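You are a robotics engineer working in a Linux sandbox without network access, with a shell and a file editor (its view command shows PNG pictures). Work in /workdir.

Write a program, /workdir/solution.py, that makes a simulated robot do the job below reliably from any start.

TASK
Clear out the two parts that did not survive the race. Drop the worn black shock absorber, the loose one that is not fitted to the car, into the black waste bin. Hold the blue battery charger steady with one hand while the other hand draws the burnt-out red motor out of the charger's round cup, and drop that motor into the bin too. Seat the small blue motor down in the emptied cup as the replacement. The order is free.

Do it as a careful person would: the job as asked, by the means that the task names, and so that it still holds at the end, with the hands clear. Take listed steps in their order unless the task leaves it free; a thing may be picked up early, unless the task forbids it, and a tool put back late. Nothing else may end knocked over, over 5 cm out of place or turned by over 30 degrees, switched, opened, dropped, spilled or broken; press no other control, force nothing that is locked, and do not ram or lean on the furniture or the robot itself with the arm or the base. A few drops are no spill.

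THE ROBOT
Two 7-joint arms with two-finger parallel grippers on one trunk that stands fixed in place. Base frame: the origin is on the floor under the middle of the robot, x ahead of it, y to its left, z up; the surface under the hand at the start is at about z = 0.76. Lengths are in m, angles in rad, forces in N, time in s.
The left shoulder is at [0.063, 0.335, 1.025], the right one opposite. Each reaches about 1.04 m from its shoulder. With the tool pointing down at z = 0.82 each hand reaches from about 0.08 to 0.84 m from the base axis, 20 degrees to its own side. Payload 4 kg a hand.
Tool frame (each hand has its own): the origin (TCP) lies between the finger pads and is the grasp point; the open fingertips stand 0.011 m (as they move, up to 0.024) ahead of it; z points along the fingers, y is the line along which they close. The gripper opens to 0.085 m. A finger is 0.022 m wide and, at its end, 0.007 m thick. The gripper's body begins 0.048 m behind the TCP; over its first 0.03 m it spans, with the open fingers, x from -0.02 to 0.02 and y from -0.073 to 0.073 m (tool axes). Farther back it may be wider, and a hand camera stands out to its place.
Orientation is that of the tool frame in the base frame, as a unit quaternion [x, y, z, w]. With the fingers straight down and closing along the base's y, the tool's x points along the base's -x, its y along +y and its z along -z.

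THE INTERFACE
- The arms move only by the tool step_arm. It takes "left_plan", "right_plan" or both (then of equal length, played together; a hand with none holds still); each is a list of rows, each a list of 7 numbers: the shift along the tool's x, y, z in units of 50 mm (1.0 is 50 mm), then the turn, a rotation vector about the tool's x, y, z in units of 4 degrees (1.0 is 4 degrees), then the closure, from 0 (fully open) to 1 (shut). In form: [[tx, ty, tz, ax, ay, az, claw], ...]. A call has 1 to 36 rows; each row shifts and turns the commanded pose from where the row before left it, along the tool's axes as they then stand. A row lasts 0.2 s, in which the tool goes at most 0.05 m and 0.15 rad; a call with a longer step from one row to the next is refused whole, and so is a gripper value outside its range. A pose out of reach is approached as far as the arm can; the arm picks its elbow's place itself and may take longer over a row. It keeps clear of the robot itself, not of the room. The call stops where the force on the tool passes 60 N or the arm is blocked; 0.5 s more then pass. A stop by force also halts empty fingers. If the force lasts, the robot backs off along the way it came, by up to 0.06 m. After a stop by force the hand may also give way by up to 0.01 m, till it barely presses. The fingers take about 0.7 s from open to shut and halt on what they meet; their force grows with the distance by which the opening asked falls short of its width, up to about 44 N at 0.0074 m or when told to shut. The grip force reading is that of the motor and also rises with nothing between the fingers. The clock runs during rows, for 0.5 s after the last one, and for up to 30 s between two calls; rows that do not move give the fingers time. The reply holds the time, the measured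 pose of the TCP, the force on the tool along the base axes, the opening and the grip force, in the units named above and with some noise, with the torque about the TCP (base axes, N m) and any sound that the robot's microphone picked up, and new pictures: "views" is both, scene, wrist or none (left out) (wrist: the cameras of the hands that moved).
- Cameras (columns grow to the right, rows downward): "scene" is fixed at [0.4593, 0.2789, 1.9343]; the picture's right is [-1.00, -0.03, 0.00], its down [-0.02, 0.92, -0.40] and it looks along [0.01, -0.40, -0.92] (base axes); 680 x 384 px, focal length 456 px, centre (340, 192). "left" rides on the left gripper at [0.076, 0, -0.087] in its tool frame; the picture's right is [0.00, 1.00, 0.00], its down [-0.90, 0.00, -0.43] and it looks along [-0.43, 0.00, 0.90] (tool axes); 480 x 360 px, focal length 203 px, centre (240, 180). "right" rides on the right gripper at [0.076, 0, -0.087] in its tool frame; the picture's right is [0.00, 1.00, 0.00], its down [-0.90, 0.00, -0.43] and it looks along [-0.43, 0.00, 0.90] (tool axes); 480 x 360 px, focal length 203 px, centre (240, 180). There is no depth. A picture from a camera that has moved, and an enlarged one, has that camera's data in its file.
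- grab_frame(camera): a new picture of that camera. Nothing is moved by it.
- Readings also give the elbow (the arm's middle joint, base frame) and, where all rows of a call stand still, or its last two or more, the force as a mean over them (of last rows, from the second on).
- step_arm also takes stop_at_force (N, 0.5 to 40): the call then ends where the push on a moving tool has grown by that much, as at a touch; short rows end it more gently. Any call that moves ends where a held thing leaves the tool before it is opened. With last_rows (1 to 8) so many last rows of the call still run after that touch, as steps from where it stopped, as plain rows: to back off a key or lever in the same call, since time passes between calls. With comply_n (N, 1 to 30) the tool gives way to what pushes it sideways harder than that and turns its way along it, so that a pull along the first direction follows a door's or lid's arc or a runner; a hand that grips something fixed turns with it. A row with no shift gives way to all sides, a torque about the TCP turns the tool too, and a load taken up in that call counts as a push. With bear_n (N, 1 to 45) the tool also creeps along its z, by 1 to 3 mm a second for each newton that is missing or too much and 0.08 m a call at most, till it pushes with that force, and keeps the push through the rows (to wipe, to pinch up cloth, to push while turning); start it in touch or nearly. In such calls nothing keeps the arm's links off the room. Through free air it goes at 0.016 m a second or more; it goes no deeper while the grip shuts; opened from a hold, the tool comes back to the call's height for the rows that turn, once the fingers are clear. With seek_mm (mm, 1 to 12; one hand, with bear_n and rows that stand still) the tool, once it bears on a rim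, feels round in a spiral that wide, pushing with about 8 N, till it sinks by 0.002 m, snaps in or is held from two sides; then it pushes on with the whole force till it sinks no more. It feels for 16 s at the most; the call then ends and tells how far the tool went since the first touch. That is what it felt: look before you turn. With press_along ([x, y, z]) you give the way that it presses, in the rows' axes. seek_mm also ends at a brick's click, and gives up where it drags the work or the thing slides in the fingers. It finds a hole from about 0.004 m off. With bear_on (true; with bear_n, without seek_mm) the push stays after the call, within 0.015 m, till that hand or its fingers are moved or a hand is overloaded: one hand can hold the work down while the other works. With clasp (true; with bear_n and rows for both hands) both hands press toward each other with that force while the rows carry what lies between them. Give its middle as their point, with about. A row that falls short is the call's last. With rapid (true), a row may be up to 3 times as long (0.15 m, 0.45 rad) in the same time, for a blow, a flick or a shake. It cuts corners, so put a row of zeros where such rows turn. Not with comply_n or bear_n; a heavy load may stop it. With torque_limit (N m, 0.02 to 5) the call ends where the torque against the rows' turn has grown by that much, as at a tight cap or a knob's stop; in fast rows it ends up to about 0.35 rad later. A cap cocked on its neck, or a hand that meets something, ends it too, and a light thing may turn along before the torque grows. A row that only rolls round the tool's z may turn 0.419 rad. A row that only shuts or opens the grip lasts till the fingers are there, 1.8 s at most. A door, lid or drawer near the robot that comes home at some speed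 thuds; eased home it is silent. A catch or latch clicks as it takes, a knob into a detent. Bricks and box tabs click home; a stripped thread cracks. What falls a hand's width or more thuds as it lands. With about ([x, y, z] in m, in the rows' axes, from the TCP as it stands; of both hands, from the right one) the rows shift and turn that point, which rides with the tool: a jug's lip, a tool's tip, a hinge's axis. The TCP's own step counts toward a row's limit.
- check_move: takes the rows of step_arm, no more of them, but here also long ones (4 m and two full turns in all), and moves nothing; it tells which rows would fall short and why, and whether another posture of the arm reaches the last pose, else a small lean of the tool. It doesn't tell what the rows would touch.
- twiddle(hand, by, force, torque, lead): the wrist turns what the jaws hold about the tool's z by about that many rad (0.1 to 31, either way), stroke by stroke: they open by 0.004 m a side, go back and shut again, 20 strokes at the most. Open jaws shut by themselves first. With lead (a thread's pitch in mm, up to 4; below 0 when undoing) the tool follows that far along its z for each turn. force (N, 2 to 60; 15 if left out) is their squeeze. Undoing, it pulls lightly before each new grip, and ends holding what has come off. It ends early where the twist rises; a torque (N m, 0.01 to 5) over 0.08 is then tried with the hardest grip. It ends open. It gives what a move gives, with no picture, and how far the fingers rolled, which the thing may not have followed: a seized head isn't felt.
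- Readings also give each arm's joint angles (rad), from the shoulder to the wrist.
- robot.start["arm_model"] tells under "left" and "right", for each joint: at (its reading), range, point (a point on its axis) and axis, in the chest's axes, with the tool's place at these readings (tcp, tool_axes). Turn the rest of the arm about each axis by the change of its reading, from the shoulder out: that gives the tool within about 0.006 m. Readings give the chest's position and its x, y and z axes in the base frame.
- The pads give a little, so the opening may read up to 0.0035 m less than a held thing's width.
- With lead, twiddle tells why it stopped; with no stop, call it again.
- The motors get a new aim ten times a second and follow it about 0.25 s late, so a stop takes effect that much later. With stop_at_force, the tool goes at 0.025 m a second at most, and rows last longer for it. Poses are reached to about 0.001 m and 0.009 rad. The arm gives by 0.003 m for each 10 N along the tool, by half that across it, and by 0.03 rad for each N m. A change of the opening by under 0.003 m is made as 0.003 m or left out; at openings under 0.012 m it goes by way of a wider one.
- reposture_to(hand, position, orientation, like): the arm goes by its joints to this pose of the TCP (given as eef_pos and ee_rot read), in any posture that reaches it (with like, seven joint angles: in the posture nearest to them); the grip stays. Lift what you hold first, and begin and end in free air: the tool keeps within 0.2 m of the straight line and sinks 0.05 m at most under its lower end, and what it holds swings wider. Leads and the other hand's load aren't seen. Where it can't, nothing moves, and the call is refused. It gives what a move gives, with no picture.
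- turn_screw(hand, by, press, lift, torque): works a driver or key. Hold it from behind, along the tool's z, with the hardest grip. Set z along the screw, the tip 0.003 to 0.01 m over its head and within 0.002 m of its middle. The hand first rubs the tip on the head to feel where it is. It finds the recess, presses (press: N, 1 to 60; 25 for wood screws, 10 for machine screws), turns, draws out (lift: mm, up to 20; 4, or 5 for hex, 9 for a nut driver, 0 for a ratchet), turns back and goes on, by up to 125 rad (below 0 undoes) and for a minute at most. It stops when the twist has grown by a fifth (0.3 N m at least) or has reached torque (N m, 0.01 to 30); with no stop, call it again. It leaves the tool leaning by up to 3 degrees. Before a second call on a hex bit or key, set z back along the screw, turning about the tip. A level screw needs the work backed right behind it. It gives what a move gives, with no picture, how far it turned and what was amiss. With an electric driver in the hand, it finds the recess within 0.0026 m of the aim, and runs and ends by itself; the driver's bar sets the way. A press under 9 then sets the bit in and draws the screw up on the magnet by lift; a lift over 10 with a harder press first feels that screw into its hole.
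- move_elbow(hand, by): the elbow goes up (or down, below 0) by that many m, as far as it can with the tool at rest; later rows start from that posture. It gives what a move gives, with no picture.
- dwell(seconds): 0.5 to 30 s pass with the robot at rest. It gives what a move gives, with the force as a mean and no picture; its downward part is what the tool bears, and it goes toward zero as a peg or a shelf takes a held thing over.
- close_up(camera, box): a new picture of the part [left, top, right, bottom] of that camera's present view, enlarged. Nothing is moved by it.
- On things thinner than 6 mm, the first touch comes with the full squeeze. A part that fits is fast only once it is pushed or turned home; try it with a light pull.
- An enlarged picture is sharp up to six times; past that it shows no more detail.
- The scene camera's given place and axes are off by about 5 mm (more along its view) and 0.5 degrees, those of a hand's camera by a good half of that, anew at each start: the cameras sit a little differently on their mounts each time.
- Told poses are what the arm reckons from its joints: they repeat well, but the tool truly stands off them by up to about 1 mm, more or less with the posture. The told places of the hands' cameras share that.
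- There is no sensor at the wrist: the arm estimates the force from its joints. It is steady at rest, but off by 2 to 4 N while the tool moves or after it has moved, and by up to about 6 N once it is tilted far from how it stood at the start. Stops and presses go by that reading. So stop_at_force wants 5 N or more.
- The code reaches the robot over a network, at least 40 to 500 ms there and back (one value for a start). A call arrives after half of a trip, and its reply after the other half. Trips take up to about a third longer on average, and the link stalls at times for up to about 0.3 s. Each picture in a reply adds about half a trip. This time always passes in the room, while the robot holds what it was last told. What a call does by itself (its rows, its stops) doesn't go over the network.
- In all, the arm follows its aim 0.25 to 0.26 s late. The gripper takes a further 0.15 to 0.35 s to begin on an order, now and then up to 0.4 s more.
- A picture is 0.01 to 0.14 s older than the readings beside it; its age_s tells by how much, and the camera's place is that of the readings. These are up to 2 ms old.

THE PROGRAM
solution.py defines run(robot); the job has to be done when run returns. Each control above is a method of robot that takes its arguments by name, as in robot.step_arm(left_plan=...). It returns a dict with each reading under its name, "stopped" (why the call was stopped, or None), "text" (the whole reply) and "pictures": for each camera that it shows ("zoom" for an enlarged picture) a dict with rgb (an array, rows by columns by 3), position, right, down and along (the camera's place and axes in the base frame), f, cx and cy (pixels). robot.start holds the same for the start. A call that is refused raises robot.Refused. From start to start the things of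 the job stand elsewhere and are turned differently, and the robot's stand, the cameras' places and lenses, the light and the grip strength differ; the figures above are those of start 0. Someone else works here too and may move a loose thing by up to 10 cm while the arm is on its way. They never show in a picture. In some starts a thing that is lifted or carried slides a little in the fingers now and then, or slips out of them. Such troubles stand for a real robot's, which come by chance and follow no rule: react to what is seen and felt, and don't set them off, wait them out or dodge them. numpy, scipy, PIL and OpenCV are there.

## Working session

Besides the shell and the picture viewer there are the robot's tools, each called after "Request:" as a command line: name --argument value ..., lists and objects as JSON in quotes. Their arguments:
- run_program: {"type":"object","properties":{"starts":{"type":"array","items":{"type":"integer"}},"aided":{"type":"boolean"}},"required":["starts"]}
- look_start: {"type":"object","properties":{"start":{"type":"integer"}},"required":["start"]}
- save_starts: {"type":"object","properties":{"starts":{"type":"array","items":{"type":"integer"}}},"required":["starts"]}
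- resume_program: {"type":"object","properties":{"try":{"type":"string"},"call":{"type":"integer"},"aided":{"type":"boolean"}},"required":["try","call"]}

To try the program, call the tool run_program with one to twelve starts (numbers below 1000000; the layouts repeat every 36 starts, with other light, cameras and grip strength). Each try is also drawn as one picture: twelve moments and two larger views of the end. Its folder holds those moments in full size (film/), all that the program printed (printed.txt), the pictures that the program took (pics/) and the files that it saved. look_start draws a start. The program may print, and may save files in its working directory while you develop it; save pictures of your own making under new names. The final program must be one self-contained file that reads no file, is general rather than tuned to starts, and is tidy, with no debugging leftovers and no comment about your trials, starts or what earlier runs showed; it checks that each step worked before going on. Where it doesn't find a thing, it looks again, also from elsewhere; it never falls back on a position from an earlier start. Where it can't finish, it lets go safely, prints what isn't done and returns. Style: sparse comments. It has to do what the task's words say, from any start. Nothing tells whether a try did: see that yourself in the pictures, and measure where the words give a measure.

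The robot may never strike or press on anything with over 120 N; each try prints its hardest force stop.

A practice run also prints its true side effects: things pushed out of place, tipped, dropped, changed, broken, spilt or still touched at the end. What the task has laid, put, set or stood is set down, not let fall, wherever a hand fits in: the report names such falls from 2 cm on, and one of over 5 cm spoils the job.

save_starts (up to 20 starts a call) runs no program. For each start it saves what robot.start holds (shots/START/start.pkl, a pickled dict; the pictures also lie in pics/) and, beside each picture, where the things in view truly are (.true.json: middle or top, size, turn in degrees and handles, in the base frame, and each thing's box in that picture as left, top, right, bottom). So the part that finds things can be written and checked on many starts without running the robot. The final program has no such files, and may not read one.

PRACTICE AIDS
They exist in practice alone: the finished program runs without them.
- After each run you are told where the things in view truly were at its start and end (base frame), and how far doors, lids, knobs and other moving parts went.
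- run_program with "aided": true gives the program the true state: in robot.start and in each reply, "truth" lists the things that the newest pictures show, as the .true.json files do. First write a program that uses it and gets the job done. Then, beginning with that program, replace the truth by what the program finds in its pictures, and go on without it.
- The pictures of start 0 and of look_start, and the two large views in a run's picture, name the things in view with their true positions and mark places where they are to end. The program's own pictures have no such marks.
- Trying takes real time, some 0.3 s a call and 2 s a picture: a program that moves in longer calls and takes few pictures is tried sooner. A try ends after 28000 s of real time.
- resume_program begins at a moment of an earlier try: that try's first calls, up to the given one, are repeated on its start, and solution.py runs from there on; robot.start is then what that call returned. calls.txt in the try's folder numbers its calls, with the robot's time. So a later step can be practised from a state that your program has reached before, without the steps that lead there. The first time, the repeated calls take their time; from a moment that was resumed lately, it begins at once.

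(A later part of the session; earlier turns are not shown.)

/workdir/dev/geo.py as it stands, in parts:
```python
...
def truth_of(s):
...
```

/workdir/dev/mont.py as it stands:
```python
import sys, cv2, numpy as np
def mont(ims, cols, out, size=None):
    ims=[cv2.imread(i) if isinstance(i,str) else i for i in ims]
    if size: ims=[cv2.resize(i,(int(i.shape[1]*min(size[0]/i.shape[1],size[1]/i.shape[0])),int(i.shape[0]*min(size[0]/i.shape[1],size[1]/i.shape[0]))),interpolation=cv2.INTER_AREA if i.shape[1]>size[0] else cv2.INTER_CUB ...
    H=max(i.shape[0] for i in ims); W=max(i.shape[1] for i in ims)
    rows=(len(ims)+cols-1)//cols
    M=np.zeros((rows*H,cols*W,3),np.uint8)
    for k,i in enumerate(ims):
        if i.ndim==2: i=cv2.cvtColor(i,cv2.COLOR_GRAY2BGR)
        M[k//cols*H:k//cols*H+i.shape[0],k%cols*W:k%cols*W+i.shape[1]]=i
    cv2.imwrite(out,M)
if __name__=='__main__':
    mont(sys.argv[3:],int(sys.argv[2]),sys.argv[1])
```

```bash
cd /workdir && cat dev/p3b_sight.py; cat dev/geo.py dev/fake.py dev/rl.py dev/brief.sh dev/ed.py
```

```text
class Sight:
    """Keeps track of where the things are."""

    SURE = {"bin": 0.45, "charger": 0.24, "red": 0.45, "blue": 0.45, "shock": 0.42}

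    def __init__(self, pilot):
        self.pilot, self.known = pilot, {}
        self.lost = {"shock": None, "blue": None}  # things to be found, and where they last were
        self.white, self.mount = {}, {}
        self.lumps, self.cords = np.empty((2, 0, 2))

    def solids(self, without=()):
        solids = [solid for name, pose in self.known.items() if name not in without for solid in SOLIDS[name](pose)]
        return solids + [post(xy, 0.016, 0.82) for xy in self.lumps]

    def ground(self, point):
        if "charger" in self.known and within(DECK, local(self.known["charger"], point)):
            return DECK_Z
        xy = local(self.known["bench"], point)
        return BOARD_Z if within(BOARD, xy) else PLATE_Z if within(PLATE, xy) else TABLE_Z

    def cup(self):
        return np.r_[placed(self.known["charger"], CUP), CUP_FLOOR_Z]

    def in_cup(self, name):
        if name not in self.known or "charger" not in self.known:
            return False
        off = self.known[name][0] - self.cup()
        return self.known[name][1][2, 2] > 0.98 and abs(off[2]) < 0.008 and np.hypot(*off[:2]) < 0.009

    def in_bin(self, point, margin):
        return np.linalg.norm((point - self.known["bin"][0])[..., :2], axis=-1) < BIN_RADIUS - margin

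    def note(self, name, pose):
        riders = [motor for motor in ("red", "blue") if name == "charger" and self.in_cup(motor)]
        self.known[name] = pose
        self.lost.pop(name, None)
        for motor in riders:
            self.known[motor] = upright(*self.cup())

    def view(self, camera, picture, load=True):
        pilot = self.pilot
        bodies = [pilot.arms[h].body(pilot.joints(h), pilot.balls(h) if load else hand_balls(pilot.width(h))) for h in HANDS]
        if camera in self.mount:
            picture = {**picture, "position": picture["position"] + pilot.pose(camera)[1] @ self.mount[camera]}
        view = View(picture, self.white.get(camera), np.vstack([body[0][0] for body in bodies]),
                    np.concatenate([body[1] for body in bodies]) * 1.1 + 0.001)
        self.white[camera] = view.white
        return view

    def look(self, camera):
        picture = self.pilot.call("grab_frame", camera=camera)["pictures"][camera]
        if camera in HANDS and camera not in self.mount:
            self.mount[camera] = mount_error(self.view(camera, picture), self.pilot.pose(camera), self.pilot.width(camera))
        return self.view(camera, picture)

    def zoom(self, camera, view, name, pose, load=True):
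        """An enlarged view of the thing."""
        pixels = np.clip(np.vstack([outline[2] for outline in view.outlines(name, pose)]), 0, view.size)
        share = np.clip(np.max((np.ptp(pixels, axis=0) * 1.1 + 30) / view.size), 0.25, 1)
        corner = np.clip((pixels.min(0) + pixels.max(0) - share * view.size) / 2, 0, (1 - share) * view.size)
        frame = [int(v) for v in (*corner, *(corner + share * view.size))]
        return self.view(camera, self.pilot.call("close_up", camera=camera, box=frame)["pictures"]["zoom"], load)

    def orient(self):
        """Finds the bench, the bin and the charger, with the wrists turned anew for each further look."""
        pilot, views = self.pilot, []
        for roll in (0, 1.2, -2.4):
            for hand in HANDS if roll else ():
                pilot.glide(hand, [(pilot.aim[hand][0], pilot.aim[hand][1] @ turn(UP, roll))])
            views += [self.look(camera) for camera in ("scene", *HANDS)]
            (best, rough), (second, _) = overlay(views, "bench", TABLE_Z, 0.77, 0.01, np.radians(np.arange(0, 360, 5)), 2)
            yaws = yaw_of(rough) + np.radians(np.arange(-3, 4))
            self.known["bench"] = overlay(views, "bench", TABLE_Z, 0.77, 0.004, yaws, 1)[0][1]
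            for name in ("bin", "charger"):
                score, pose = self.candidates(views, name)[0]
                if score > self.SURE[name]:
                    self.known[name] = pose
            if best > 1.1 * second and len(self.known) == 3:
                return
        if best <= 1.1 * second or "bin" not in self.known:
            raise Trouble("the bench and the bin cannot be made out")

    def may_lie(self, view, point):
        """Whether the view could show a loose thing here, rather than something of like colour on the bench."""
        xy, tall = local(self.known["bench"], point), [box(self.known["bench"], *fixture) for fixture in FIXTURES]
        line = point + UP * 0.01 + unit(view.eye - point) * np.arange(0.01, 0.25, 0.015)[:, None]
        return within(TABLE, xy, 0.02) and distance_to(tall, line).min() > -0.008

    def candidates(self, views, name):
        """Likenesses and poses of the thing in the pictures, the best first."""
        if name == "bin":
            return best_first(polish(views, name, pose, 0.02) for _, pose in overlay(views, name, TABLE_Z, 0.98, 0.01, np.zeros(1)))
        if name == "charger":
            poses = overlay(views, name, DECK_Z, DECK_Z, 0.005, np.radians(np.arange(0, 360, 10)), 4)
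            return best_first(polish(views, name, pose, 0.008, 0.1) for _, pose in poses)
        found = []
        for view in views:
            for pixel in view.blobs(LOOKS[name][0][0], BOARD_Z):
                levels = [level for level in (TABLE_Z, BOARD_Z, DECK_Z) if self.may_lie(view, view.on_level(pixel, level + 0.01))]
                poses = [(view.on_level(pixel, level + height) - r @ middle_of(name), r)
                         for level in levels for r, height in rests(name, level)
                         if abs(self.ground(view.on_level(pixel, level + height)) - level) < 0.007]
                poses = best_first((likeness([view], name, pose), pose) for pose in poses)
                if poses and poses[0][0] > -0.15:
                    poses = best_first(polish([view], name, pose, 0.003, 0.15, (1,)) for _, pose in poses[:12])
                    found.append(best_first(polish([view], name, pose, 0.002, 0.08) for _, pose in poses[:3])[0])
        return best_first(found)

    def settle(self, view, name, pose):
        """Fits the thing to the picture's edges, and then to the surface that it stands or lies on."""
        if name == "charger":
            base, rotation = view.fit(name, pose, [0.01, 0.01, 0.0015, 0, 0, 0.05])
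            return np.r_[base[:2], DECK_Z], rotation
        free = view.fit(name, pose, [0.01, 0.01, 0.008, 0.15, 0.15, 0.15])
        middle, axis = free[0] + free[1] @ middle_of(name), free[1][:, 2]
        if axis[2] > 0.975:
            rotation, height, swing = np.eye(3), middle_of(name)[2], 0
        elif abs(axis[2]) < (0.35 if name == "shock" else 0.2):
            rotation, height, swing = pointing(unit(axis * [1, 1, 0])), SHOCK_RADIUS if name == "shock" else MOTOR_RADIUS, 0.1
        else:
            return free
        levels = np.array([self.ground(middle + offset) for offset in 0.012 * heading(np.arange(8) * np.pi / 4)])
        misses = middle[2] + 0.002 - height - levels
        if np.abs(misses).min() > 0.009:
            return free
        middle = view.on_level(view.project(middle), levels[np.argmin(np.abs(misses))] + height)
        return view.fit(name, (middle - rotation @ middle_of(name), rotation), [0.005, 0.005, 0, 0, 0, swing], reach=0.003)

    def in_sight(self, view, name):
        pose = self.known[name]
        middle = pose[0] + pose[1] @ middle_of(name) * [1, 1, 0] + UP * 0.02
        line = middle + (view.eye - middle) * np.linspace(0.1, 1, 15)[:, None]
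        return view.likeness(name, pose)[1] > 0.75 and distance_to(self.solids((name,)), line).min() > 0.01

    def forget(self, name):
        if name in self.known and name not in ("bin", "charger"):
            self.lost[name] = self.known.pop(name)[0]

    def detect(self, name, hand, view):
        """Looks for the thing in a hand's view, first where it was, and makes sure of it in an enlarged view."""
        def guesses():
            if name in self.known:
                yield self.near_known(view, name)
            yield from self.candidates([view], name)[:3]

        for score, pose in guesses():
            if name != "bin" and score > 0.5 * self.SURE[name]:
                near = self.zoom(hand, view, name, pose)
                tries = [(0, pose)] + ([] if name == "charger" else self.candidates([near], name)[:1])
                fits = [(rough, self.settle(near, name, guess)) for rough, guess in tries]
                fits = [(likeness([near], name, fit), rough, fit) for rough, fit in fits]
                score, pose = max(max(fit[:2]) for fit in fits), best_first(fits)[0][2]
            if score > self.SURE[name]:
                self.note(name, pose)
                return True
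        return False

    def near_known(self, view, name):
        return polish([view], name, self.known[name], 0.004, 0.0 if name == "bin" else 0.05)

    def has_moved(self, name, hand):
        view = self.look(hand)
        score, pose = self.near_known(view, name)
        return view.likeness(name, self.known[name])[1] > 0.4 and (
            score < 0.3 * self.SURE[name] or np.linalg.norm(pose[0] - self.known[name][0]) > 0.012)

    def review(self, view, but):
        """Takes note of what else the view shows: things that have moved, and clutter."""
        for name in [name for name in ("charger", "red", "blue", "shock") if name != but]:
            gone = name in self.known and self.in_sight(view, name) and self.near_known(view, name)[0] < 0.1
            if gone:
                self.forget(name)
            if gone or name in self.lost:
                score, pose = next(iter(self.candidates([view], name)), (0, None))
                if score > self.SURE[name]:
                    self.note(name, pose)
        self.note_clutter(view)

    def note_clutter(self, view):
        """Dark things on the open bench, like the charger's plug and cord."""
        def shown(points):
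            pixels, eye = view.project(points), view.eye - points
            clear = sample(cv2.erode(view.free, np.ones((15, 15)), borderValue=0), pixels) > 0.9
            return clear & (pixels[..., 1] < 0.62 * view.size[1]) & (unit(eye)[..., 2] > 0.7) & (eye[..., 2] < 0.45)

        x, y = np.meshgrid(*(view.eye[k] + np.arange(-0.35, 0.35, 0.004) for k in (0, 1)))
        points = np.dstack([x, y, 0 * x + 0.79])
        xy = local(self.known["bench"], points)
        dark = np.uint8(shown(points) & (sample(view.kinds["dark"], view.project(points)) > 0.5)
                        & within(TABLE, xy, -0.03) & ~within(PLATE, xy, 0.02))
        thick = cv2.erode(dark, cv2.getStructuringElement(cv2.MORPH_ELLIPSE, (7, 7)))
        solids = [solid for name, pose in self.known.items() for solid in SOLIDS[name](pose)]
        kept = []
        for mask, old, margin in ((thick, self.lumps, 0.012), (dark, self.cords, 0.008)):
            new = points[::2, ::2][mask[::2, ::2] > 0]
            lines = new[:, None] + (view.eye - new)[:, None] * np.linspace(0, 1, 20)[:, None] ** 2
            new = new[distance_to(solids, lines).min(1) > margin]
            if len(old):
                old = old[~shown(np.c_[old, np.full(len(old), 0.79)][None])[0]]
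            kept.append(np.vstack([old, new[:, :2]]))
        self.lumps, self.cords = kept

    def inspect(self, name, hand):
        """Looks at the thing from where the hand is, and searches for it if it is not to be seen from there."""
        view = self.look(hand)
        if self.detect(name, hand, view):
            self.review(view, name)
        else:
            self.search(name)

    def search(self, name):
        """Looks over the bench from above, place by place, till the thing is seen."""
        self.forget(name)
        bench = self.known["bench"]
        places = placed(bench, [(-0.05, -0.05), (0.0, 0.1), (-0.3, 0.0), (-0.55, 0.05), (-0.3, 0.33), (-0.55, 0.35),
                                (-0.18, -0.3), (-0.42, -0.25), (-0.62, -0.2), (-0.5, -0.5), (-0.15, -0.52)])
        hints, last = [], self.known[name][0] if name in self.known else self.lost.get(name)
        if last is not None:
            places = places[np.argsort(np.linalg.norm(places - last[:2], axis=1))]
            hints = [pose[0][:2] for score, pose in self.candidates([self.look("scene")], name)[:1] if score > 0.25]
            hints.append(last[:2])
        for place in (*hints, *places):
            hand = self.look_down_on(np.r_[place, BOARD_Z + 0.02])
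            if hand:
                view = self.look(hand)
                if self.detect(name, hand, view):
                    self.review(view, name)
                    return
        raise Missing(f"the {NAMES[name]} is nowhere to be seen")

    def need(self, *names):
        for name in names:
            if name not in self.known:
                self.search(name)

    def look_down_on(self, point):
        """Brings a free hand's camera over the point, and tells which; None if neither gets there."""
        pilot, solids, found = self.pilot, self.solids(), []
        azimuth, tilt, roll, distance = grid(np.radians(np.arange(0, 360, 30)), np.radians([0, 15, 30, 45, 60]),
                                             np.radians(np.arange(0, 360, 45)), [0.27, 0.35, 0.43])
        rotation = leaning(azimuth, tilt, roll)
        line = rotation @ unit(np.array([-0.2, 0, 1]))
        eye = point - line * distance[:, None]
        clear = distance_to(solids, point + (eye - point)[:, None] * np.linspace(0.3, 1, 8)[:, None]).min(1)
        merit = -5 * line[:, 2] - 5 * distance + 25 * np.minimum(clear, 0.04)
        for hand in [h for h in HANDS if h != pilot.busy and not len(pilot.load[h])]:
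            q, index = pilot.arms[hand].postures(eye - rotation @ CAMERA, rotation, (0.0,))
            if len(q):
                good = (pilot.arms[hand].slack(q) > 0.2) & (pilot.clearance(hand, q, solids) > 0.03) & (clear[index] > 0)
                score = merit[index] - 0.3 * np.linalg.norm(q - pilot.joints(hand), axis=1)
                found += [(score[k], hand, q[k]) for k in np.flatnonzero(good)]
        for _, hand, q in best_first(found)[:30:10]:
            try:
                if pilot.claw[hand] < 1:
                    pilot.grip(hand, 0)
                pilot.travel(hand, q, solids)
            except NoWay:
                continue
            return hand
        return None

    def check_from_afar(self, name):
        """Follows the bin or the charger in the scene camera, if it has been moved."""
        view = self.look("scene")
        here, _ = polish([view], name, self.known[name], 0.004, shares=(1,))
        score, pose = self.candidates([view], name)[0]
        if (view.likeness(name, self.known[name])[1] > 0.4 and score > max(here + 0.15, 1.3 * self.SURE[name])
                and 0.02 < np.linalg.norm(pose[0] - self.known[name][0]) < 0.13):
            self.note(name, pose)

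    def in_hand(self, hand, name, grasp, view):
        """The held motor's pose in the tool frame, as the hand's camera sees it now."""
        p, r = self.pilot.pose(hand)
        pose = (p + r @ grasp[0], r @ grasp[1])
        near = self.zoom(hand, view, name, pose, load=False)
        fits = []
        for tilt in (None, -0.4, -0.2, 0.0, 0.2, 0.4):
            swing = turn(r[:, 1], tilt or 0.0)
            fit = near.fit(name, (p + swing @ (pose[0] - p), swing @ pose[1]),
                           [0.005, 0.001, 0.005, 0, 0 if tilt is None else 0.2, 0], r)
            support = near.likeness(name, fit)[0] + 0.2 * np.log(1 + len(near.edges(name, fit, 2)[0]))
            fits.append((support + 0.05 * (tilt is None), fit))
        fit = best_first(fits)[0][1]
        return ((fit[0] - p) @ r, r.T @ fit[1]) if near.likeness(name, fit)[0] > 0.3 else grasp
import pickle, numpy as np, cv2, sys, json
sys.path.insert(0,'/workdir/dev')
from mont import mont
def proj(p,X):
    d=np.asarray(X)-p['position']; z=d@p['along']
    return np.stack([p['cx']+p['f']*(d@p['right'])/z,p['cy']+p['f']*(d@p['down'])/z],-1)
def ray(p,u,v):
    d=p['along']+p['right']*(u-p['cx'])/p['f']+p['down']*(v-p['cy'])/p['f']; return d/np.linalg.norm(d)
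def onz(p,u,v,z):
    d=ray(p,u,v); return p['position']+d*(z-p['position'][2])/d[2]
def tri(obs):
    A=np.zeros((3,3));b=np.zeros(3)
    for p,u,v in obs:
        d=ray(p,u,v);M=np.eye(3)-np.outer(d,d);A+=M;b+=M@p['position']
    return np.linalg.solve(A,b)
def loadpic(path):
    p={k:(np.array(v) if isinstance(v,list) else v) for k,v in json.load(open(path+'.json')).items()}
    p['rgb']=cv2.imread(path+'.png')[:,:,::-1].copy(); return p
def rectify(p,o,ex,ey,ur,vr,s,grid=None):
    u=np.arange(ur[0],ur[1],1/s); v=np.arange(vr[0],vr[1],1/s)
    U,V=np.meshgrid(u,v)
    X=np.array(o)+U[...,None]*np.array(ex)+V[...,None]*np.array(ey)
    uv=(proj(p,X)-0.5).astype(np.float32)
    im=cv2.remap(p['rgb'][:,:,::-1],uv[...,0],uv[...,1],cv2.INTER_CUBIC)
    if grid:
        im=(255*(im/255.)**0.7).astype(np.uint8)
        for k in np.arange(np.ceil(ur[0]/grid)*grid,ur[1],grid):
            x=int(round((k-ur[0])*s))
            for kk in np.arange(np.ceil(vr[0]/grid)*grid,vr[1],grid):
                y=int(round((kk-vr[0])*s)); cv2.circle(im,(x,y),1,(0,255,255),-1)
                cv2.putText(im,f'{kk*1000:.0f}',(0,y+4),0,0.35,(0,0,255),1)
            cv2.putText(im,f'{k*1000:.0f}',(x-10,12),0,0.35,(0,0,255),1)
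    return im

def truth_of(s):
    T={}
    for c in ('scene','left','right'):
        for th in json.load(open(f'/workdir/shots/{s}/pics/000_{c}.true.json'))['things']:
            if 'size' in th: T[(th['name'],tuple(th.get('centre',th.get('top'))))]=th
    out={}
    for (n,c),th in T.items():
        if n=='electric motor': n='red' if c[2]>0.82 else 'blue'
        out[n]=th
    return out
def bench_of(s):
    """true pose of the pit board's middle (x, y, yaw)"""
    if s%36==15: return np.array([0.89,0.077,0.])
    t=truth_of(s)['shock absorber']; c=np.array(t['centre'][:2])
    if t['yaw']>0: return np.r_[c-[0.056,0.155],np.pi]
    return np.r_[c+[0.056,0.155],0.]
def start_of(s): return pickle.load(open(f'/workdir/shots/{s}/start.pkl','rb'))
"""Kinematic stand-in for the robot, to test the planner offline."""
import sys,time,copy; sys.path.insert(0,'/workdir/dev')
from geo import start_of,bench_of,truth_of
src=''.join(open('/workdir/dev/'+f).read() for f in ('p1_model.py','p2_pilot.py','p4_job.py'))
exec(src)
class Fake:
    class Refused(Exception): pass
    def __init__(s,n):
        s.start=start_of(n); s.n=n
        s.A={h:Arm(s.start['arm_model'][h],np.array(s.start['chest position']),np.array(s.start['chest axes'])) for h in HANDS}
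        s.q={h:np.array(s.start[h+'_joint angles']) for h in HANDS}; s.w={h:0.085 for h in HANDS}
        s.cmd={h:[v[0] for v in s.A[h].forward(s.q[h])[:2]] for h in HANDS}; s.calls=0; s.minroom=9
    def reply(s,stopped=None):
        d={'stopped':stopped,'text':'','t':s.calls}; s.calls+=1
        for h in HANDS:
            p,r,_,_=s.A[h].forward(s.q[h])
            d.update({h+'_eef_pos':p[0],h+'_ee_rot':Rotation.from_matrix(r[0]).as_quat(),h+'_joint angles':s.q[h],h+'_width':s.w[h],h+'_force':[0,0,0]})
        return d
    def step_arm(s,left_plan=None,right_plan=None,**k):
        h='left' if left_plan else 'right'; plan=left_plan or right_plan
        for i,row in enumerate(plan):
            assert np.linalg.norm(row[:3])<=1.0 and np.radians(4*np.linalg.norm(row[3:6]))<=0.15, row
            p,r=s.cmd[h]; p=p+r@np.array(row[:3])*0.05; r=r@Rotation.from_rotvec(np.radians(4*np.array(row[3:6]))).as_matrix(); s.cmd[h]=[p,r]
            q,ok=s.A[h].inverse(s.q[h][None],p[None],r[None],4); s.q[h]=q[0]
            if not ok[0]: print('      SHORT',h,q[0].round(2))
            s.w[h]=0.085*(1-row[6])
            if row[6]==1: s.w[h]=s.thick
        return s.reply()
    def reposture_to(s,hand,position,orientation,like):
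        s.q[hand]=np.array(like); s.cmd[hand]=[np.array(position),Rotation.from_quat(orientation).as_matrix()]
        return s.reply()
class Sight:
    def __init__(s,pilot):
        n=pilot.robot.n; T=truth_of(n); c=T['battery charger']; s.pilot=pilot
        s.known={'bench':bench_of(n),'bin':np.array(T['waste bin']['centre'][:2]),'charger':np.r_[c['centre'][:2],np.radians(c['yaw'])],
          'red':(np.array(T['red']['centre'])-UP*0.027,UP),'blue':(np.array(T['blue']['centre'])-UP*0.027,UP),
          'shock':(np.array(T['shock absorber']['centre']),heading(np.radians(T['shock absorber']['yaw'])))}
        s.seated=False
    def inspect(s,name,hand):
        s.pilot.robot.thick={'charger':0.004 if 'red' in s.known else 0.036,'red':0.036,'blue':0.036,'shock':0.016}.get(name,s.pilot.robot.__dict__.get('thick'))
        if name=='blue' and s.seated: s.known['blue']=(np.r_[placed(s.known['charger'],CUP),DECK_Z],UP)
    def in_hand(s,hand,b,a): s.seated=True; return b,a
def desc(r):
    z=r.rotation[:,2]
    return f"{r.hand[0]} az{np.degrees(np.arctan2(z[1],z[0])):.0f} t{np.degrees(np.arccos(min(1,-z[2]))):.0f}{'v' if r.rotation[2,0]<-0.05 else ''} w{r.width*1000:.0f} m{r.merit:.1f}"
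if __name__=='__main__':
    import builtins
    for n in (map(int,sys.argv[1:]) if len(sys.argv)>1 else range(36)):
        t=time.time(); job=Job(Fake(n)); out=[]
        gi=job.go_in
        job.go_in=lambda r:(out.append(desc(r)),gi(r))
        print=lambda *a:None if a[0]=='seat' else builtins.print(*a)
        for step in (job.clear_red,job.seat_blue,job.clear_shock):
            try: step()
            except Trouble as e: out.append(f'!!{step.__name__}: {e}'); job.let_go('left'); job.let_go('right')
        print(n,' | '.join(out),f'calls {job.pilot.robot.calls} {time.time()-t:.0f}s')
"""Replay helper: rebuild views from a run's log."""
import sys,pickle,glob; sys.path.insert(0,'/workdir/dev')
from mont import mont
exec(open('/workdir/dev/clean.py').read())
class Rb:
    def __init__(s,st): s.start=st
def load(run):
    d=pickle.load(open(f'/workdir/runs/{run}/log.pkl','rb'))
    pilot=Pilot(Rb(d['start'])); sight=Sight(pilot); sight.white=d['white']; sight.mount=d['mount']
    return d['log'],pilot,sight
def at(L,pilot,sight,n,load=True):
    l=[l for l in L if l['n']==n][0]; pilot.state=l['state']; pilot.load=dict(l['load']); sight.known=dict(l['known'])
    for h in HANDS: pilot.aim[h]=pilot.pose(h)
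    return l,sight.view(l['cam'],l['pic'],load)
def show(v,items=(),k=1):
    im=np.clip(v.colour[:,:,::-1]*200,0,255); im=(im*(0.55+0.45*v.free[...,None])+(1-v.free[...,None])*[0,40,0]).astype(np.uint8)
    im=cv2.resize(im,None,fx=k,fy=k,interpolation=cv2.INTER_CUBIC)
    for n,pose in items:
        for _,_,poly in v.outlines(n,pose): cv2.polylines(im,[np.round(np.clip((poly+.5)*k-.5,-1e4,1e4)*16).astype(np.int32)],True,(0,255,255),1,cv2.LINE_AA,4)
    return im
if __name__=='__main__':
    ims=[]
    for a in sys.argv[1:]:
        if '_' in a: L,pilot,sight=load(a+'/..' if False else a); tag=a; continue
        l,v=at(L,pilot,sight,int(a))
        im=show(v,[(n,p) for n,p in l['known'].items() if n in('red','blue','shock')]); cv2.putText(im,f'{tag} {a}',(3,14),0,0.5,(0,0,255),1); ims.append(cv2.resize(im,(480,360)))
    while len(ims)%3 and len(ims)>3: ims.append(ims[0]*0)
    cv2.imwrite('/workdir/v/rl.png',np.vstack([np.hstack(ims[i:i+3]) for i in range(0,len(ims),3)]))
#!/bin/bash
for d in "$@"; do echo "== $d"; grep -E '!!|NOT SEEN|REFUSED|forget|put_down|seek|spiral|-> False|end t|Traceback' $d/dbg.txt | cut -c1-150; done
def edit(p,pairs):
    p='/workdir/dev/'+p; s=open(p).read()
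    for a,b in pairs:
        if isinstance(a,tuple):
            i=s.index(a[0]); j=s.index(a[1],i) if a[1] else len(s); s=s[:i]+b+s[j:]
        else:
            assert s.count(a)==1,(s.count(a),a); s=s.replace(a,b)
    open(p,'w').write(s)
```

```bash
cd /workdir && tail -30 solution.py | cut -c1-220; cat runs/014_start15/printed.txt | head; ls runs/013_start15 runs/013_start15/pics | head -80; grep -n "shock" runs/013_start15/dbg.txt | head -60
```

```text
    undone = dict.fromkeys(("shock", "red", "blue"), "it was not begun")
    try:
        job.work(undone)
        for hand in HANDS:
            if job.pilot.pose(hand)[0][2] < 1.15:
                job.pilot.park(hand, job.sight.solids())
    except Trouble as trouble:
        print(f"Stopped: {trouble}.")
    for name, reason in undone.items():
        print(f"Not done: the {NAMES[name]} is not in the {'cup' if name == 'blue' else 'bin'} ({reason}).")
    if not undone:
        print("Done: the shock absorber and the red motor are in the bin, and the blue motor is in the cup.")

def run(robot):
    job = Job(robot); pilot, sight = job.pilot, job.sight
    sight.known = {"bench": upright(0.895, 0.077, TABLE_Z), "bin": upright(0.408, -0.281, TABLE_Z), "charger": upright(0.508, 0.066, DECK_Z, np.radians(-38))}
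    pose = (np.array([0.783, -0.101, 0.768]), pointing(heading(np.radians(1.0))))
    position, rotation, merit = end_grips("shock", pose)
    ok = position[:, 1] + rotation[:, 1, 2] * 0.014 < -0.107
    found = [r for h in HANDS for r in job.reaches(h, position[ok], rotation[ok], 0.08, merit[ok], sight.solids(), LIFT)]
    print([(r.hand, r.rotation[:, 2].round(2), round(r.merit, 1)) for r in found[:3]], len(found))
    reach = max(found, key=lambda r: r.merit); h = reach.hand
    job.come_to(reach)
    def tell(tag):
        r = pilot.call("grab_frame", camera=h)
        print(tag, pilot.pose(h)[0].round(4), pilot.width(h), pilot.force(h), [(t["centre"], t["yaw"], t["tilt"]) for t in r["truth"] if t["name"] == "shock absorber"])
    print(pilot.glide(h, [(reach.position, reach.rotation)], 0.02, stop_at_force=9)); tell("in")
    pilot.grip(h, 0); tell("shut")
    pilot.shift(h, UP * 0.06, 0.012); tell("up")
    pilot.shift(h, UP * 0.1); pilot.call("dwell", seconds=10); tell("up")
[] 0
Traceback (most recent call last):
  File "solution.py", line 1713, in run
    reach = max(found, key=lambda r: r.merit); h = reach.hand
ValueError: max() iterable argument is empty
runs/013_start15:
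calls.txt
dbg.txt
film
film.png
log.pkl
pics
printed.txt
solution.py

runs/013_start15/pics:
000_left.json
000_left.png
000_right.json
000_right.png
000_scene.json
000_scene.png
001_scene.json
001_scene.png
002_left.json
002_left.png
003_right.json
003_right.png
008_left.json
008_left.png
009_zoom.json
009_zoom.png
014_right.json
014_right.png
015_zoom.json
015_zoom.png
017_right.json
017_right.png
020_right.json
020_right.png
031_left.json
031_left.png
032_zoom.json
032_zoom.png
034_left.json
034_left.png
037_left.json
037_left.png
047_right.json
047_right.png
048_zoom.json
048_zoom.png
050_right.json
050_right.png
053_right.json
053_right.png
062_scene.json
062_scene.png
065_right.json
065_right.png
077_left.json
077_left.png
078_zoom.json
078_zoom.png
081_left.json
081_left.png
083_left.json
083_left.png
090_left.json
090_left.png
091_zoom.json
091_zoom.png
092_zoom.json
092_zoom.png
099_left.json
099_left.png
100_zoom.json
100_zoom.png
101_zoom.json
101_zoom.png
107_right.json
107_right.png
108_zoom.json
108_zoom.png
111_right.json
7: = shock pic5 [0.782 -0.101 0.768] ax[1.00 0.00 0.00] err[-1.0 -0.5 -1.0] true yaw3 tilt55
9:discard shock t=13
10: pick_up shock t=13
11:  close_in shock t=13
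13:   = shock pic7 [0.783 -0.100 0.768] ax[1.00 -0.03 -0.00] err[-0.4 1.4 -1.0] true yaw3 tilt55
16:   !! Trouble the grip missed the shock absorber
59:discard shock t=150
60: pick_up shock t=150
61:  close_in shock t=150
63:   = shock pic31 [0.780 -0.105 0.773] ax[0.99 0.14 -0.00] err[-3.9 -3.0 5.0] true yaw9 tilt72
66:   !! Trouble the grip missed the shock absorber
67:discard shock t=184
68: pick_up shock t=184
69:  close_in shock t=184
71:   = shock pic35 [0.794 -0.102 0.773] ax[1.00 0.06 -0.00] err[1.3 0.6 5.0] true yaw9 tilt36
74:   !! Trouble the grip missed the shock absorber
75:discard shock t=212
76: pick_up shock t=212
77:  close_in shock t=212
80:   = shock pic39 [0.792 -0.102 0.773] ax[1.00 0.06 0.00] err[-2.2 0.4 5.0] true yaw9 tilt36
83:   !! Trouble the grip missed the shock absorber
```

```bash
cd /workdir && cat dev/p3_vision.py
```

```text
def drum(kind, radius, z0, z1, centre=(0.0, 0.0), top_radius=None):
    ring = heading(np.arange(32) * np.pi / 16)
    return kind, np.vstack([ring * radius + [*centre, z0], ring * (top_radius or radius) + [*centre, z1]])


def slab(kind, x0, x1, y0, y1, z0, z1=None):
    return kind, np.array(list(itertools.product((x0, x1), (y0, y1), (z0, z0 if z1 is None else z1))))


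def joined(*parts):
    return parts[0][0], np.vstack([corners for _, corners in parts])


def motor_looks(colour):
    return [joined(drum(colour, 0.018, 0.013, 0.048), drum(colour, 0.015, 0.013, 0.0508)), drum("bell", 0.017, 0, 0.01),
            drum("any", 0.0178, 0.01, 0.013), drum("any", 0.0065, 0.0508, 0.0535), drum("any", 0.0016, 0.0535, 0.066)]


# How the things look: convex parts in the thing's frame, each with its kind of colour, the main one first.
LOOKS = {
    "bench": [slab("rough", -0.85, 0.27, -1.2, 0.72, -0.001), slab("plain", *TABLE, 0.0),
              slab("rough", -0.265, 0.037, -0.517, -0.183, 0.005), slab("dark", -0.68, -0.465, -0.718, -0.548, 0.02),
              slab("deck", -0.357, -0.122, 0.415, 0.582, 0.003), slab("green", -0.333, -0.267, 0.258, 0.355, 0.03),
              slab("dark", -0.418, -0.368, 0.203, 0.26, 0.01), slab("brass", -0.41, -0.365, -0.72, -0.585, 0.02),
              slab("green", -0.338, -0.293, -0.71, -0.575, 0.02), slab("any", -0.046, 0.126, 0.191, 0.596, 0.0, 0.3),
              slab("any", 0.054, 0.128, -0.136, 0.042, 0.0, 0.15), slab("any", -0.71, 0.13, -1.5, -0.75, 0.001)],
    "bin": [drum("dark", BIN_FOOT_RADIUS, 0.0, BIN_TOP - TABLE_Z, top_radius=BIN_RADIUS)],
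    "charger": [joined(slab("deck", -0.085, 0.085, -0.072, 0.072, -0.04, 0.0),
                       slab("deck", -0.082, 0.082, -0.075, 0.075, -0.04, 0.0)),
                slab("brass", -0.069, -0.047, 0.024, 0.052, 0.0), slab("brass", 0.047, 0.069, 0.024, 0.052, 0.0),
                slab("dark", -0.0727, 0.0077, -0.0262, -0.0024, 0.0), *(slab("dark", *wall, 0.0, 0.0115) for wall in TRAY_WALLS),
                drum("dark", 0.0118, 0.0, 0.0155, DIAL), drum("cup", 0.0236, 0.0, 0.018, CUP)],
    "red": motor_looks("red"),
    "blue": motor_looks("blue"),
    "shock": [drum("plum", 0.006, -0.01, 0.016), drum("dim", 0.0078, -0.0225, -0.01), drum("dim", 0.0035, -0.03, -0.0225),
              drum("dim", 0.007, 0.016, 0.019), drum("gold", 0.0028, 0.021, 0.03)],
}
# The mix of red, green and blue in which each kind stands out.
CONTRAST = {"deck": (-1, 0, 1), "dark": (-0.3, -0.3, -0.3), "cup": (-0.3, -0.3, -0.3), "bell": (-0.3, -0.3, -0.3),
            "brass": (1, 0.5, -0.5),
            "red": (1, -1, 0), "blue": (-0.3, -1, 1.1), "dim": (-0.3, -0.3, -0.3), "plum": (0.2, -1, 0.2),
            "gold": (0.5, 0.5, -1)}


def middle_of(name):
    return LOOKS[name][0][1].mean(0)


def sort_colours(colour):
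    """How much each pixel of a white-balanced picture is of each kind of colour."""
    red, green, blue = cv2.split(np.log(colour + 0.06))
    warm, cool, light = red - green, blue - green, colour.max(2)
    lit = ramp(light, 0.08, 0.16)
    kinds = {
        "dark": ramp(light, 0.38, 0.26),
        "dim": ramp(light, 0.7, 0.55),
        "plain": ramp(np.hypot(warm, cool), 0.16, 0.1) * ramp(light, 0.58, 0.72),
        "deck": ramp(cool - warm, 0.12, 0.24) * ramp(cool, 0.02, 0.08) * ramp(cool, 0.36, 0.28) * lit,
        "blue": ramp(cool, 0.26, 0.34) * ramp(warm, -0.05, -0.15) * lit,
        "red": ramp(warm, 0.35, 0.55) * ramp(cool, -0.4, -0.28) * lit,
        "green": ramp(warm, -0.15, -0.3) * ramp(cool, -0.05, -0.15) * lit,
        "gold": ramp(cool, -0.15, -0.3) * ramp(warm, -0.15, -0.05) * lit,
        "plum": ramp(warm + cool, 0.12, 0.25) * ramp(abs(warm - 0.25), 0.5, 0.38) * ramp(cool, -0.08, -0.02) * lit,
    }
    kinds["brass"] = np.maximum(kinds["gold"] * ramp(cool, -0.28, -0.38), ramp(light, 1.15, 1.3))
    kinds["cup"] = np.max([kinds[k] for k in ("dark", "red", "blue", "brass")], axis=0)
    kinds["bell"] = np.maximum(kinds["dark"], kinds["gold"]) * (1 - kinds["red"]) * (1 - kinds["blue"])
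    kinds["rough"] = 1 - kinds["plain"]
    return kinds


def fill(image, polygon, value):
    cv2.fillConvexPoly(image, np.round(np.clip(polygon, -1e4, 1e4) * 16).astype(np.int32), value, shift=4)


def sample(image, pixels):
    return cv2.remap(image, pixels.astype(np.float32), None, cv2.INTER_LINEAR)


def rings(centres, radii):
    """Directions that graze the balls, seen from the origin."""
    distance = np.linalg.norm(centres, axis=1, keepdims=True)
    line, sine = centres / distance, np.minimum(radii[:, None] / distance, 0.99)
    side = unit(np.cross(line, [0.6, 0.8, 0.01]))
    angle = np.arange(16)[:, None, None] * np.pi / 8
    rim = line * np.sqrt(1 - sine ** 2) + sine * (side * np.cos(angle) + np.cross(line, side) * np.sin(angle))
    return rim.transpose(1, 0, 2)


class View:
    """A picture with its camera, sorted by colour, and without the robot's own parts."""

    def __init__(self, picture, white, centres, radii):
        self.eye, self.f = np.array(picture["position"]), picture["f"]
        self.axes = np.array([picture[key] for key in ("right", "down", "along")])
        self.centre = np.array([picture["cx"], picture["cy"]]) - 0.5
        colour = cv2.GaussianBlur(np.array(picture["rgb"], np.float32), (0, 0), 0.7)
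        self.size = np.array(colour.shape[1::-1])
        self.free = np.ones(colour.shape[:2], np.float32)
        for rim in rings(centres - self.eye, radii):
            if (rim @ self.axes[2]).min() > 0.02:
                fill(self.free, self.project(self.eye + rim), 0)
        self.white = self.bench_colour(colour) if white is None else white
        self.colour = (colour / self.white).astype(np.float32)
        self.kinds = sort_colours(self.colour)
        self.match = {kind: (share - 0.4) / 0.6 * self.free for kind, share in self.kinds.items()}

    def bench_colour(self, colour):
        x, y = np.meshgrid(np.arange(0.25, 0.95, 0.01), np.arange(-0.5, 0.5, 0.01))
        pixels = self.project(np.dstack([x, y, 0 * x + TABLE_Z]))
        seen = sample(colour, pixels)[sample(self.free, pixels) > 0.9]
        seen = seen if len(seen) > 300 else colour.reshape(-1, 3)
        seen = seen[np.argsort(seen.sum(1))]
        return np.median(seen[int(0.65 * len(seen)):int(0.92 * len(seen))], axis=0)

    def project(self, points):
        ahead = (points - self.eye) @ self.axes.T
        return self.f * ahead[..., :2] / np.maximum(ahead[..., 2:], 0.004) + self.centre

    def on_level(self, pixel, z):
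        ray = np.r_[(pixel - self.centre) / self.f, 1] @ self.axes
        return self.eye + ray * (z - self.eye[2]) / min(ray[2], -1e-3)

    def outlines(self, name, pose):
        """Kind, corners and their pixels of each part's outline, the rearmost part first."""
        height, found = (self.eye - pose[0]) @ pose[1][:, 2], []
        for kind, corners in sorted(LOOKS[name], key=lambda part: -abs(height - part[1][:, 2].mean())):
            pixels = self.project(corners @ pose[1].T + pose[0])
            hull = cv2.convexHull(pixels.astype(np.float32), returnPoints=False)[:, 0]
            found.append((kind, corners[hull], pixels[hull]))
        return found

    def likeness(self, name, pose):
        """How well the thing in this pose explains the picture (up to 1), and the share of it that is in view."""
        outlines = self.outlines(name, pose)
        pixels = np.vstack([outline[2] for outline in outlines])
        span = np.ptp(pixels, axis=0).max()
        if span > 4 * self.size[0] or span < 4 or np.any(pixels.max(0) < 0) or np.any(pixels.min(0) > self.size):
            return 0.0, 0.0
        step = max(span / 70, 0.5)
        corner, count = pixels.min(0) - 6 * step, (np.ptp(pixels, axis=0) / step + 13).astype(int)
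        label = np.zeros(count[::-1], np.uint8)
        for k, (_, _, polygon) in enumerate(outlines):
            fill(label, (polygon - corner) / step, k + 1)
        warp = np.array([[step, 0, corner[0]], [0, step, corner[1]]])

        def crop(image):
            return cv2.warpAffine(image, warp, tuple(count), flags=cv2.INTER_LINEAR | cv2.WARP_INVERSE_MAP)

        free, outside = crop(self.free), cv2.dilate(label, np.ones((3, 3))) == 0
        total, area, seen = 0.0, 0.0, free[label > 0].mean()
        for kind in {outline[0] for outline in outlines} - {"any"}:
            mask = np.array([False] + [outline[0] == kind for outline in outlines])[label]
            if mask.any():
                around = (cv2.dilate(np.uint8(mask), np.ones((11, 11))) > 0) & ~mask
                spill = (crop(self.kinds[kind]) * outside * free)[around].sum() / (free[around].sum() + 1)
                weight = {"gold": 3, "dim": 0.4}.get(kind, 1)
                total += weight * (crop(self.match[kind])[mask].sum() - spill * free[mask].sum())
                area += weight * free[mask].sum()
                if kind == LOOKS[name][0][0]:
                    seen = min(seen, free[mask].mean())
        return total / (area + 1), seen

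    def edges(self, name, pose, reach):
        """Points on the thing's outlines, their normals in the picture, and the pixels of the edges found there."""
        outlines = self.outlines(name, pose)
        label = np.zeros(self.size[::-1], np.float32)
        for k, (_, _, polygon) in enumerate(outlines):
            fill(label, polygon, k + 1)
        kinds = np.array(["any"] + [outline[0] for outline in outlines])
        mixes = np.array([CONTRAST.get(kind, (0, 0, 0)) for kind in kinds], float)
        points, normals, owners = [], [], []
        for k, (_, corners, polygon) in enumerate(outlines):
            sides = np.roll(polygon, -1, 0) - polygon
            lengths = np.linalg.norm(sides, axis=1)
            run = np.r_[0, np.cumsum(lengths)]
            place = np.interp(np.arange(1, run[-1], 3), run, np.arange(len(run)))
            side = place.astype(int)
            points.append(corners[side] + (np.roll(corners, -1, 0) - corners)[side] * (place - side)[:, None])
            normals.append(sides[side, ::-1] * [1, -1] / lengths[side, None])
            owners.append(np.full(len(side), k + 1))
        pixels = self.project(np.vstack(points) @ pose[1].T + pose[0])
        shown = np.all((pixels > 0) & (pixels < self.size), axis=1)
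        points, normals, owners = (np.concatenate(part)[shown] for part in (points, normals, owners))
        pixels = pixels[shown]
        if not shown.any():
            return points, normals, pixels
        offsets = np.arange(-reach - 1, reach + 1.1, 0.5)
        lines = pixels[:, None] + normals[:, None] * offsets[:, None]
        inner, outer = cv2.remap(label, (pixels[:, None] + normals[:, None] * [[-1.5], [1.5]]).astype(np.float32),
                                 None, cv2.INTER_NEAREST).astype(int).T
        mix = mixes[inner] - mixes[outer]
        profile = (sample(self.colour, lines) * mix[:, None]).sum(2)
        slope = profile[:, :-4] - profile[:, 4:]
        peak = np.argmax(slope * np.exp(-0.5 * (offsets[2:-2] / reach) ** 2), axis=1).clip(1, slope.shape[1] - 2)
        before, top, after = (slope[np.arange(len(peak)), peak + k] for k in (-1, 0, 1))
        good = (inner == owners) & (outer < owners) & (sample(self.free, lines).min(1) > 0.9)
        good &= (top > 0.035) & (top >= before) & (top >= after)
        found = offsets[peak + 2] + 0.25 * (after - before) / np.maximum(2 * top - before - after, 1e-6)
        return points[good], normals[good], (pixels + normals * found[:, None])[good]

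    def fit(self, name, pose, give, axes=np.eye(3), reach=0.005):
        """Lays the thing's outlines on the picture's edges; give is its freedom along and about the axes."""
        middle = middle_of(name)
        scale = self.f / np.linalg.norm(pose[0] - self.eye)

        def moved(x):
            rotation = Rotation.from_rotvec(axes @ (x[3:] * give[3:])).as_matrix() @ pose[1]
            return pose[0] + axes @ (x[:3] * give[:3]) + (pose[1] - rotation) @ middle, rotation

        def misses(x):
            p, r = moved(x)
            return ((self.project(points @ r.T + p) - pixels) * normals).sum(1)

        x, give = np.zeros(6), np.array(give)
        for share in (1, 0.7, 0.4, 0.2, 0.1):
            width = max(reach * scale * share, 2.0)
            points, normals, pixels = self.edges(name, moved(x), int(np.ceil(width)))
            if len(points) < 12:
                break
            for _ in range(3):
                miss = misses(x)
                slopes = np.array([misses(x + 1e-3 * e) - miss for e in np.eye(6)]) * 1e3
                weighted = slopes * min(1, 40 / len(miss)) / (0.3 * width) ** 2 / (1 + (miss / (0.4 * width)) ** 2) ** 2
                x = x - np.linalg.solve(weighted @ slopes.T + np.eye(6), weighted @ miss + x)
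        return moved(x)

    def blobs(self, kind, z):
        """Pixels at the middle of the larger patches of a kind of colour that lie over the floor."""
        mask = cv2.morphologyEx(np.uint8(self.kinds[kind] * self.free > 0.5), cv2.MORPH_CLOSE, np.ones((3, 3)))
        _, _, stats, middles = cv2.connectedComponentsWithStats(mask)
        return [pixel for pixel, area in zip(middles[1:], stats[1:, 4]) if area >= 8
                and area * (np.linalg.norm(self.on_level(pixel, z) - self.eye) / self.f) ** 2 > 8e-5]


def likeness(views, name, pose):
    scores, shares = np.array([view.likeness(name, pose) for view in views]).T
    return scores @ shares / max(shares.sum(), 0.5 if name in ("bin", "charger") else 0.9)


def polish(views, name, pose, step, swing=0.0, shares=(1, 0.5, 0.25)):
    """Shifts and turns the thing on its level for as long as that makes it more like the pictures."""
    best, moves = likeness(views, name, pose), np.eye(3 if swing else 2, 3) * [step, step, swing]
    for share in shares:
        for _ in range(8):
            pivot = pose[1] @ middle_of(name)
            tries = [(pose[0] + [x, y, 0] + pivot - turn(UP, yaw) @ pivot, turn(UP, yaw) @ pose[1])
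                     for x, y, yaw in np.vstack([moves, -moves]) * share]
            scores = [likeness(views, name, candidate) for candidate in tries]
            if max(scores) <= best:
                break
            best, pose = max(scores), tries[np.argmax(scores)]
    return best, pose


def overlay(views, name, z, level, cell, yaws, most=3):
    """Scores and poses at height z in which the thing's top view lies best on the pictures, flattened to a level."""
    half = int(max(np.abs(corners[:, :2]).max() for _, corners in LOOKS[name]) * 1.1 / cell) + 1
    xs, ys = np.arange(-half, 1.3 / cell + half) * cell, np.arange(-0.9 / cell - half, 0.9 / cell + half) * cell
    x, y = np.meshgrid(xs, ys)
    pixels = [view.project(np.dstack([x, y, 0 * x + level])) for view in views]
    kinds = sorted({kind for kind, _ in LOOKS[name]} - {"any"})
    plans = {kind: sum(sample(view.match[kind], at) for view, at in zip(views, pixels)) for kind in kinds}
    scores = []
    for yaw in yaws:
        label = np.zeros((2 * half + 1, 2 * half + 1), np.uint8)
        for kind, corners in LOOKS[name]:
            polygon = cv2.convexHull(np.float32(corners @ turn(UP, yaw)[:2].T / cell + half))
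            fill(label, polygon, kinds.index(kind) + 1 if kind in kinds else 0)
        masks = [np.float32(label == k + 1) for k in range(len(kinds))]
        scores.append(sum(cv2.matchTemplate(plans[kind], mask, cv2.TM_CCORR) / np.sqrt(mask.sum() + 1)
                          for kind, mask in zip(kinds, masks)))
    scores, poses = np.array(scores), []
    for _ in range(most):
        k, row, column = np.unravel_index(np.argmax(scores), scores.shape)
        poses.append((scores[k, row, column], upright(xs[column + half], ys[row + half], z, yaws[k])))
        alike = np.cos(yaws - yaws[k]) > 0.8
        scores[alike, max(row - half // 2, 0):row + half // 2, max(column - half // 2, 0):column + half // 2] = -np.inf
    return poses


def rests(name, level):
    """Ways in which a small thing may rest: its rotation, and the height of its main part over the surface."""
    def tipped(tilt, count):
        return turn(UP, np.arange(count) * 2 * np.pi / count) @ turn([0, 1, 0], tilt)

    if name == "shock":
        return [(r, SHOCK_RADIUS) for r in tipped(np.pi / 2, 20)]
    askew_in_cup = [(r, 0.038) for r in tipped(0.75, 10)] if level == DECK_Z else []
    return [(np.eye(3), 0.032), *((r, MOTOR_RADIUS) for r in tipped(np.pi / 2, 12)), *askew_in_cup]


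def pointing(axis):
    return Rotation.align_vectors([axis], [UP])[0].as_matrix()


def best_first(found):
    return sorted(found, key=lambda entry: -entry[0])


def mount_error(view, tool, width):
    """How far a hand's camera sits from its told place, in the tool frame, judged by the finger pads."""
    y, tip = width / 2, tip_reach(width)
    # The ends of each edge of a pad, and the direction of its lighter side.
    edges = np.array([[(0.011, y + 0.0014, tip - 0.035), (0.011, y + 0.0014, tip - 0.002), (0, 1, 0)],
                      [(0.011, y + 0.0075, tip - 0.035), (0.011, y + 0.0075, tip - 0.018), (0, -1, 0)],
                      [(0.011, y + 0.002, tip - 0.0375), (0.011, y + 0.007, tip - 0.0375), (0, 0, 1)],
                      [(-0.011, y, tip - 0.035), (-0.011, y, tip - 0.004), (0, -1, 0)],
                      [(-0.008, y, tip), (0.009, y, tip), (0, -1, 0)]])
    edges = np.vstack([edges, edges * [1, -1, 1]])
    points = np.linspace(edges[:, 0], edges[:, 1], 7)
    lighter, darker = ((points + side * edges[:, 2]).reshape(-1, 3) for side in (0.0008, -0.0008))
    light, error = np.log(view.colour.mean(2) + 0.05), np.zeros(3)
    for step in (0.001, 0.0002):
        errors = error + np.transpose(grid(np.arange(-11, 12), np.arange(-11, 12), np.arange(-18, 19))) * step @ view.axes
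        a, b = (sample(light, view.project(tool[0] + side @ tool[1].T - errors[:, None])) for side in (lighter, darker))
        contrast = np.tanh((a - b) / 0.35).mean(1)
        error = errors[np.argmax(contrast)]
    return error @ tool[1] if contrast.max() > 0.5 else np.zeros(3)
```

```bash
cd /workdir && python - <<'E'
import cv2,numpy as np
fs=['runs/013_start15/pics/009_zoom.png','runs/013_start15/pics/015_zoom.png','runs/013_start15/pics/014_right.png','runs/013_start15/pics/078_zoom.png']
ims=[cv2.resize(cv2.imread(f),(640,480),interpolation=cv2.INTER_CUBIC) for f in fs]
cv2.imwrite('v/a.png',np.vstack([np.hstack(ims[:2]),np.hstack(ims[2:])]))
E
sed -n 1,18p runs/013_start15/dbg.txt | cut -c1-200; python - <<'E'
import sys; sys.path.insert(0,'/workdir/dev')
from geo import *
print(truth_of(15)['shock absorber']); print(truth_of(0)['shock absorber'])
E
```

```text
orient  t=0
 -> bench [0.892 0.072 0.760] 0 [0.410 -0.280 0.760] yaw0 err[2.0 1.0] true yaw65 tilt0 [0.510 0.067 0.800] yaw-37 err[2.0 1.0] true yaw-38 tilt0
search blue t=0
 look_down_on [0.842 0.022 0.793] t=0
  -> left
 = blue pic5 [0.919 0.165 0.800] ax[0.00 0.00 1.00] err[-0.2 1.2 0.0] true yaw-56 tilt0
 = shock pic5 [0.782 -0.101 0.768] ax[1.00 0.00 0.00] err[-1.0 -0.5 -1.0] true yaw3 tilt55
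= red pic5 [0.541 0.016 0.829] ax[0.00 0.00 1.00] err[3.6 2.3 0.0] true yaw-38 tilt0
discard shock t=13
 pick_up shock t=13
  close_in shock t=13
   come_to r [0.771 -0.108 0.788] az45 t30 w56 m-2.0 t=13
   = shock pic7 [0.783 -0.100 0.768] ax[1.00 -0.03 -0.00] err[-0.4 1.4 -1.0] true yaw3 tilt55
   come_to r [0.772 -0.106 0.788] az43 t30 w56 m-1.7 t=23
  pinch r [0.772 -0.106 0.788] az43 t30 w56 m-1.7 t=26
   !! Trouble the grip missed the shock absorber
discard red t=38
 draw_red  t=38
{'name': 'shock absorber', 'centre': [0.783, -0.101, 0.769], 'size': [0.061, 0.022, 0.016], 'yaw': 3.0, 'tilt': 55, 'foot_top_z': [0.752, 0.786], 'box': [261, 243, 266, 257]}
{'name': 'shock absorber', 'centre': [0.834, -0.078, 0.781], 'size': [0.061, 0.022, 0.016], 'yaw': -90.0, 'tilt': 0, 'foot_top_z': [0.773, 0.789], 'box': [239, 254, 256, 260]}
```

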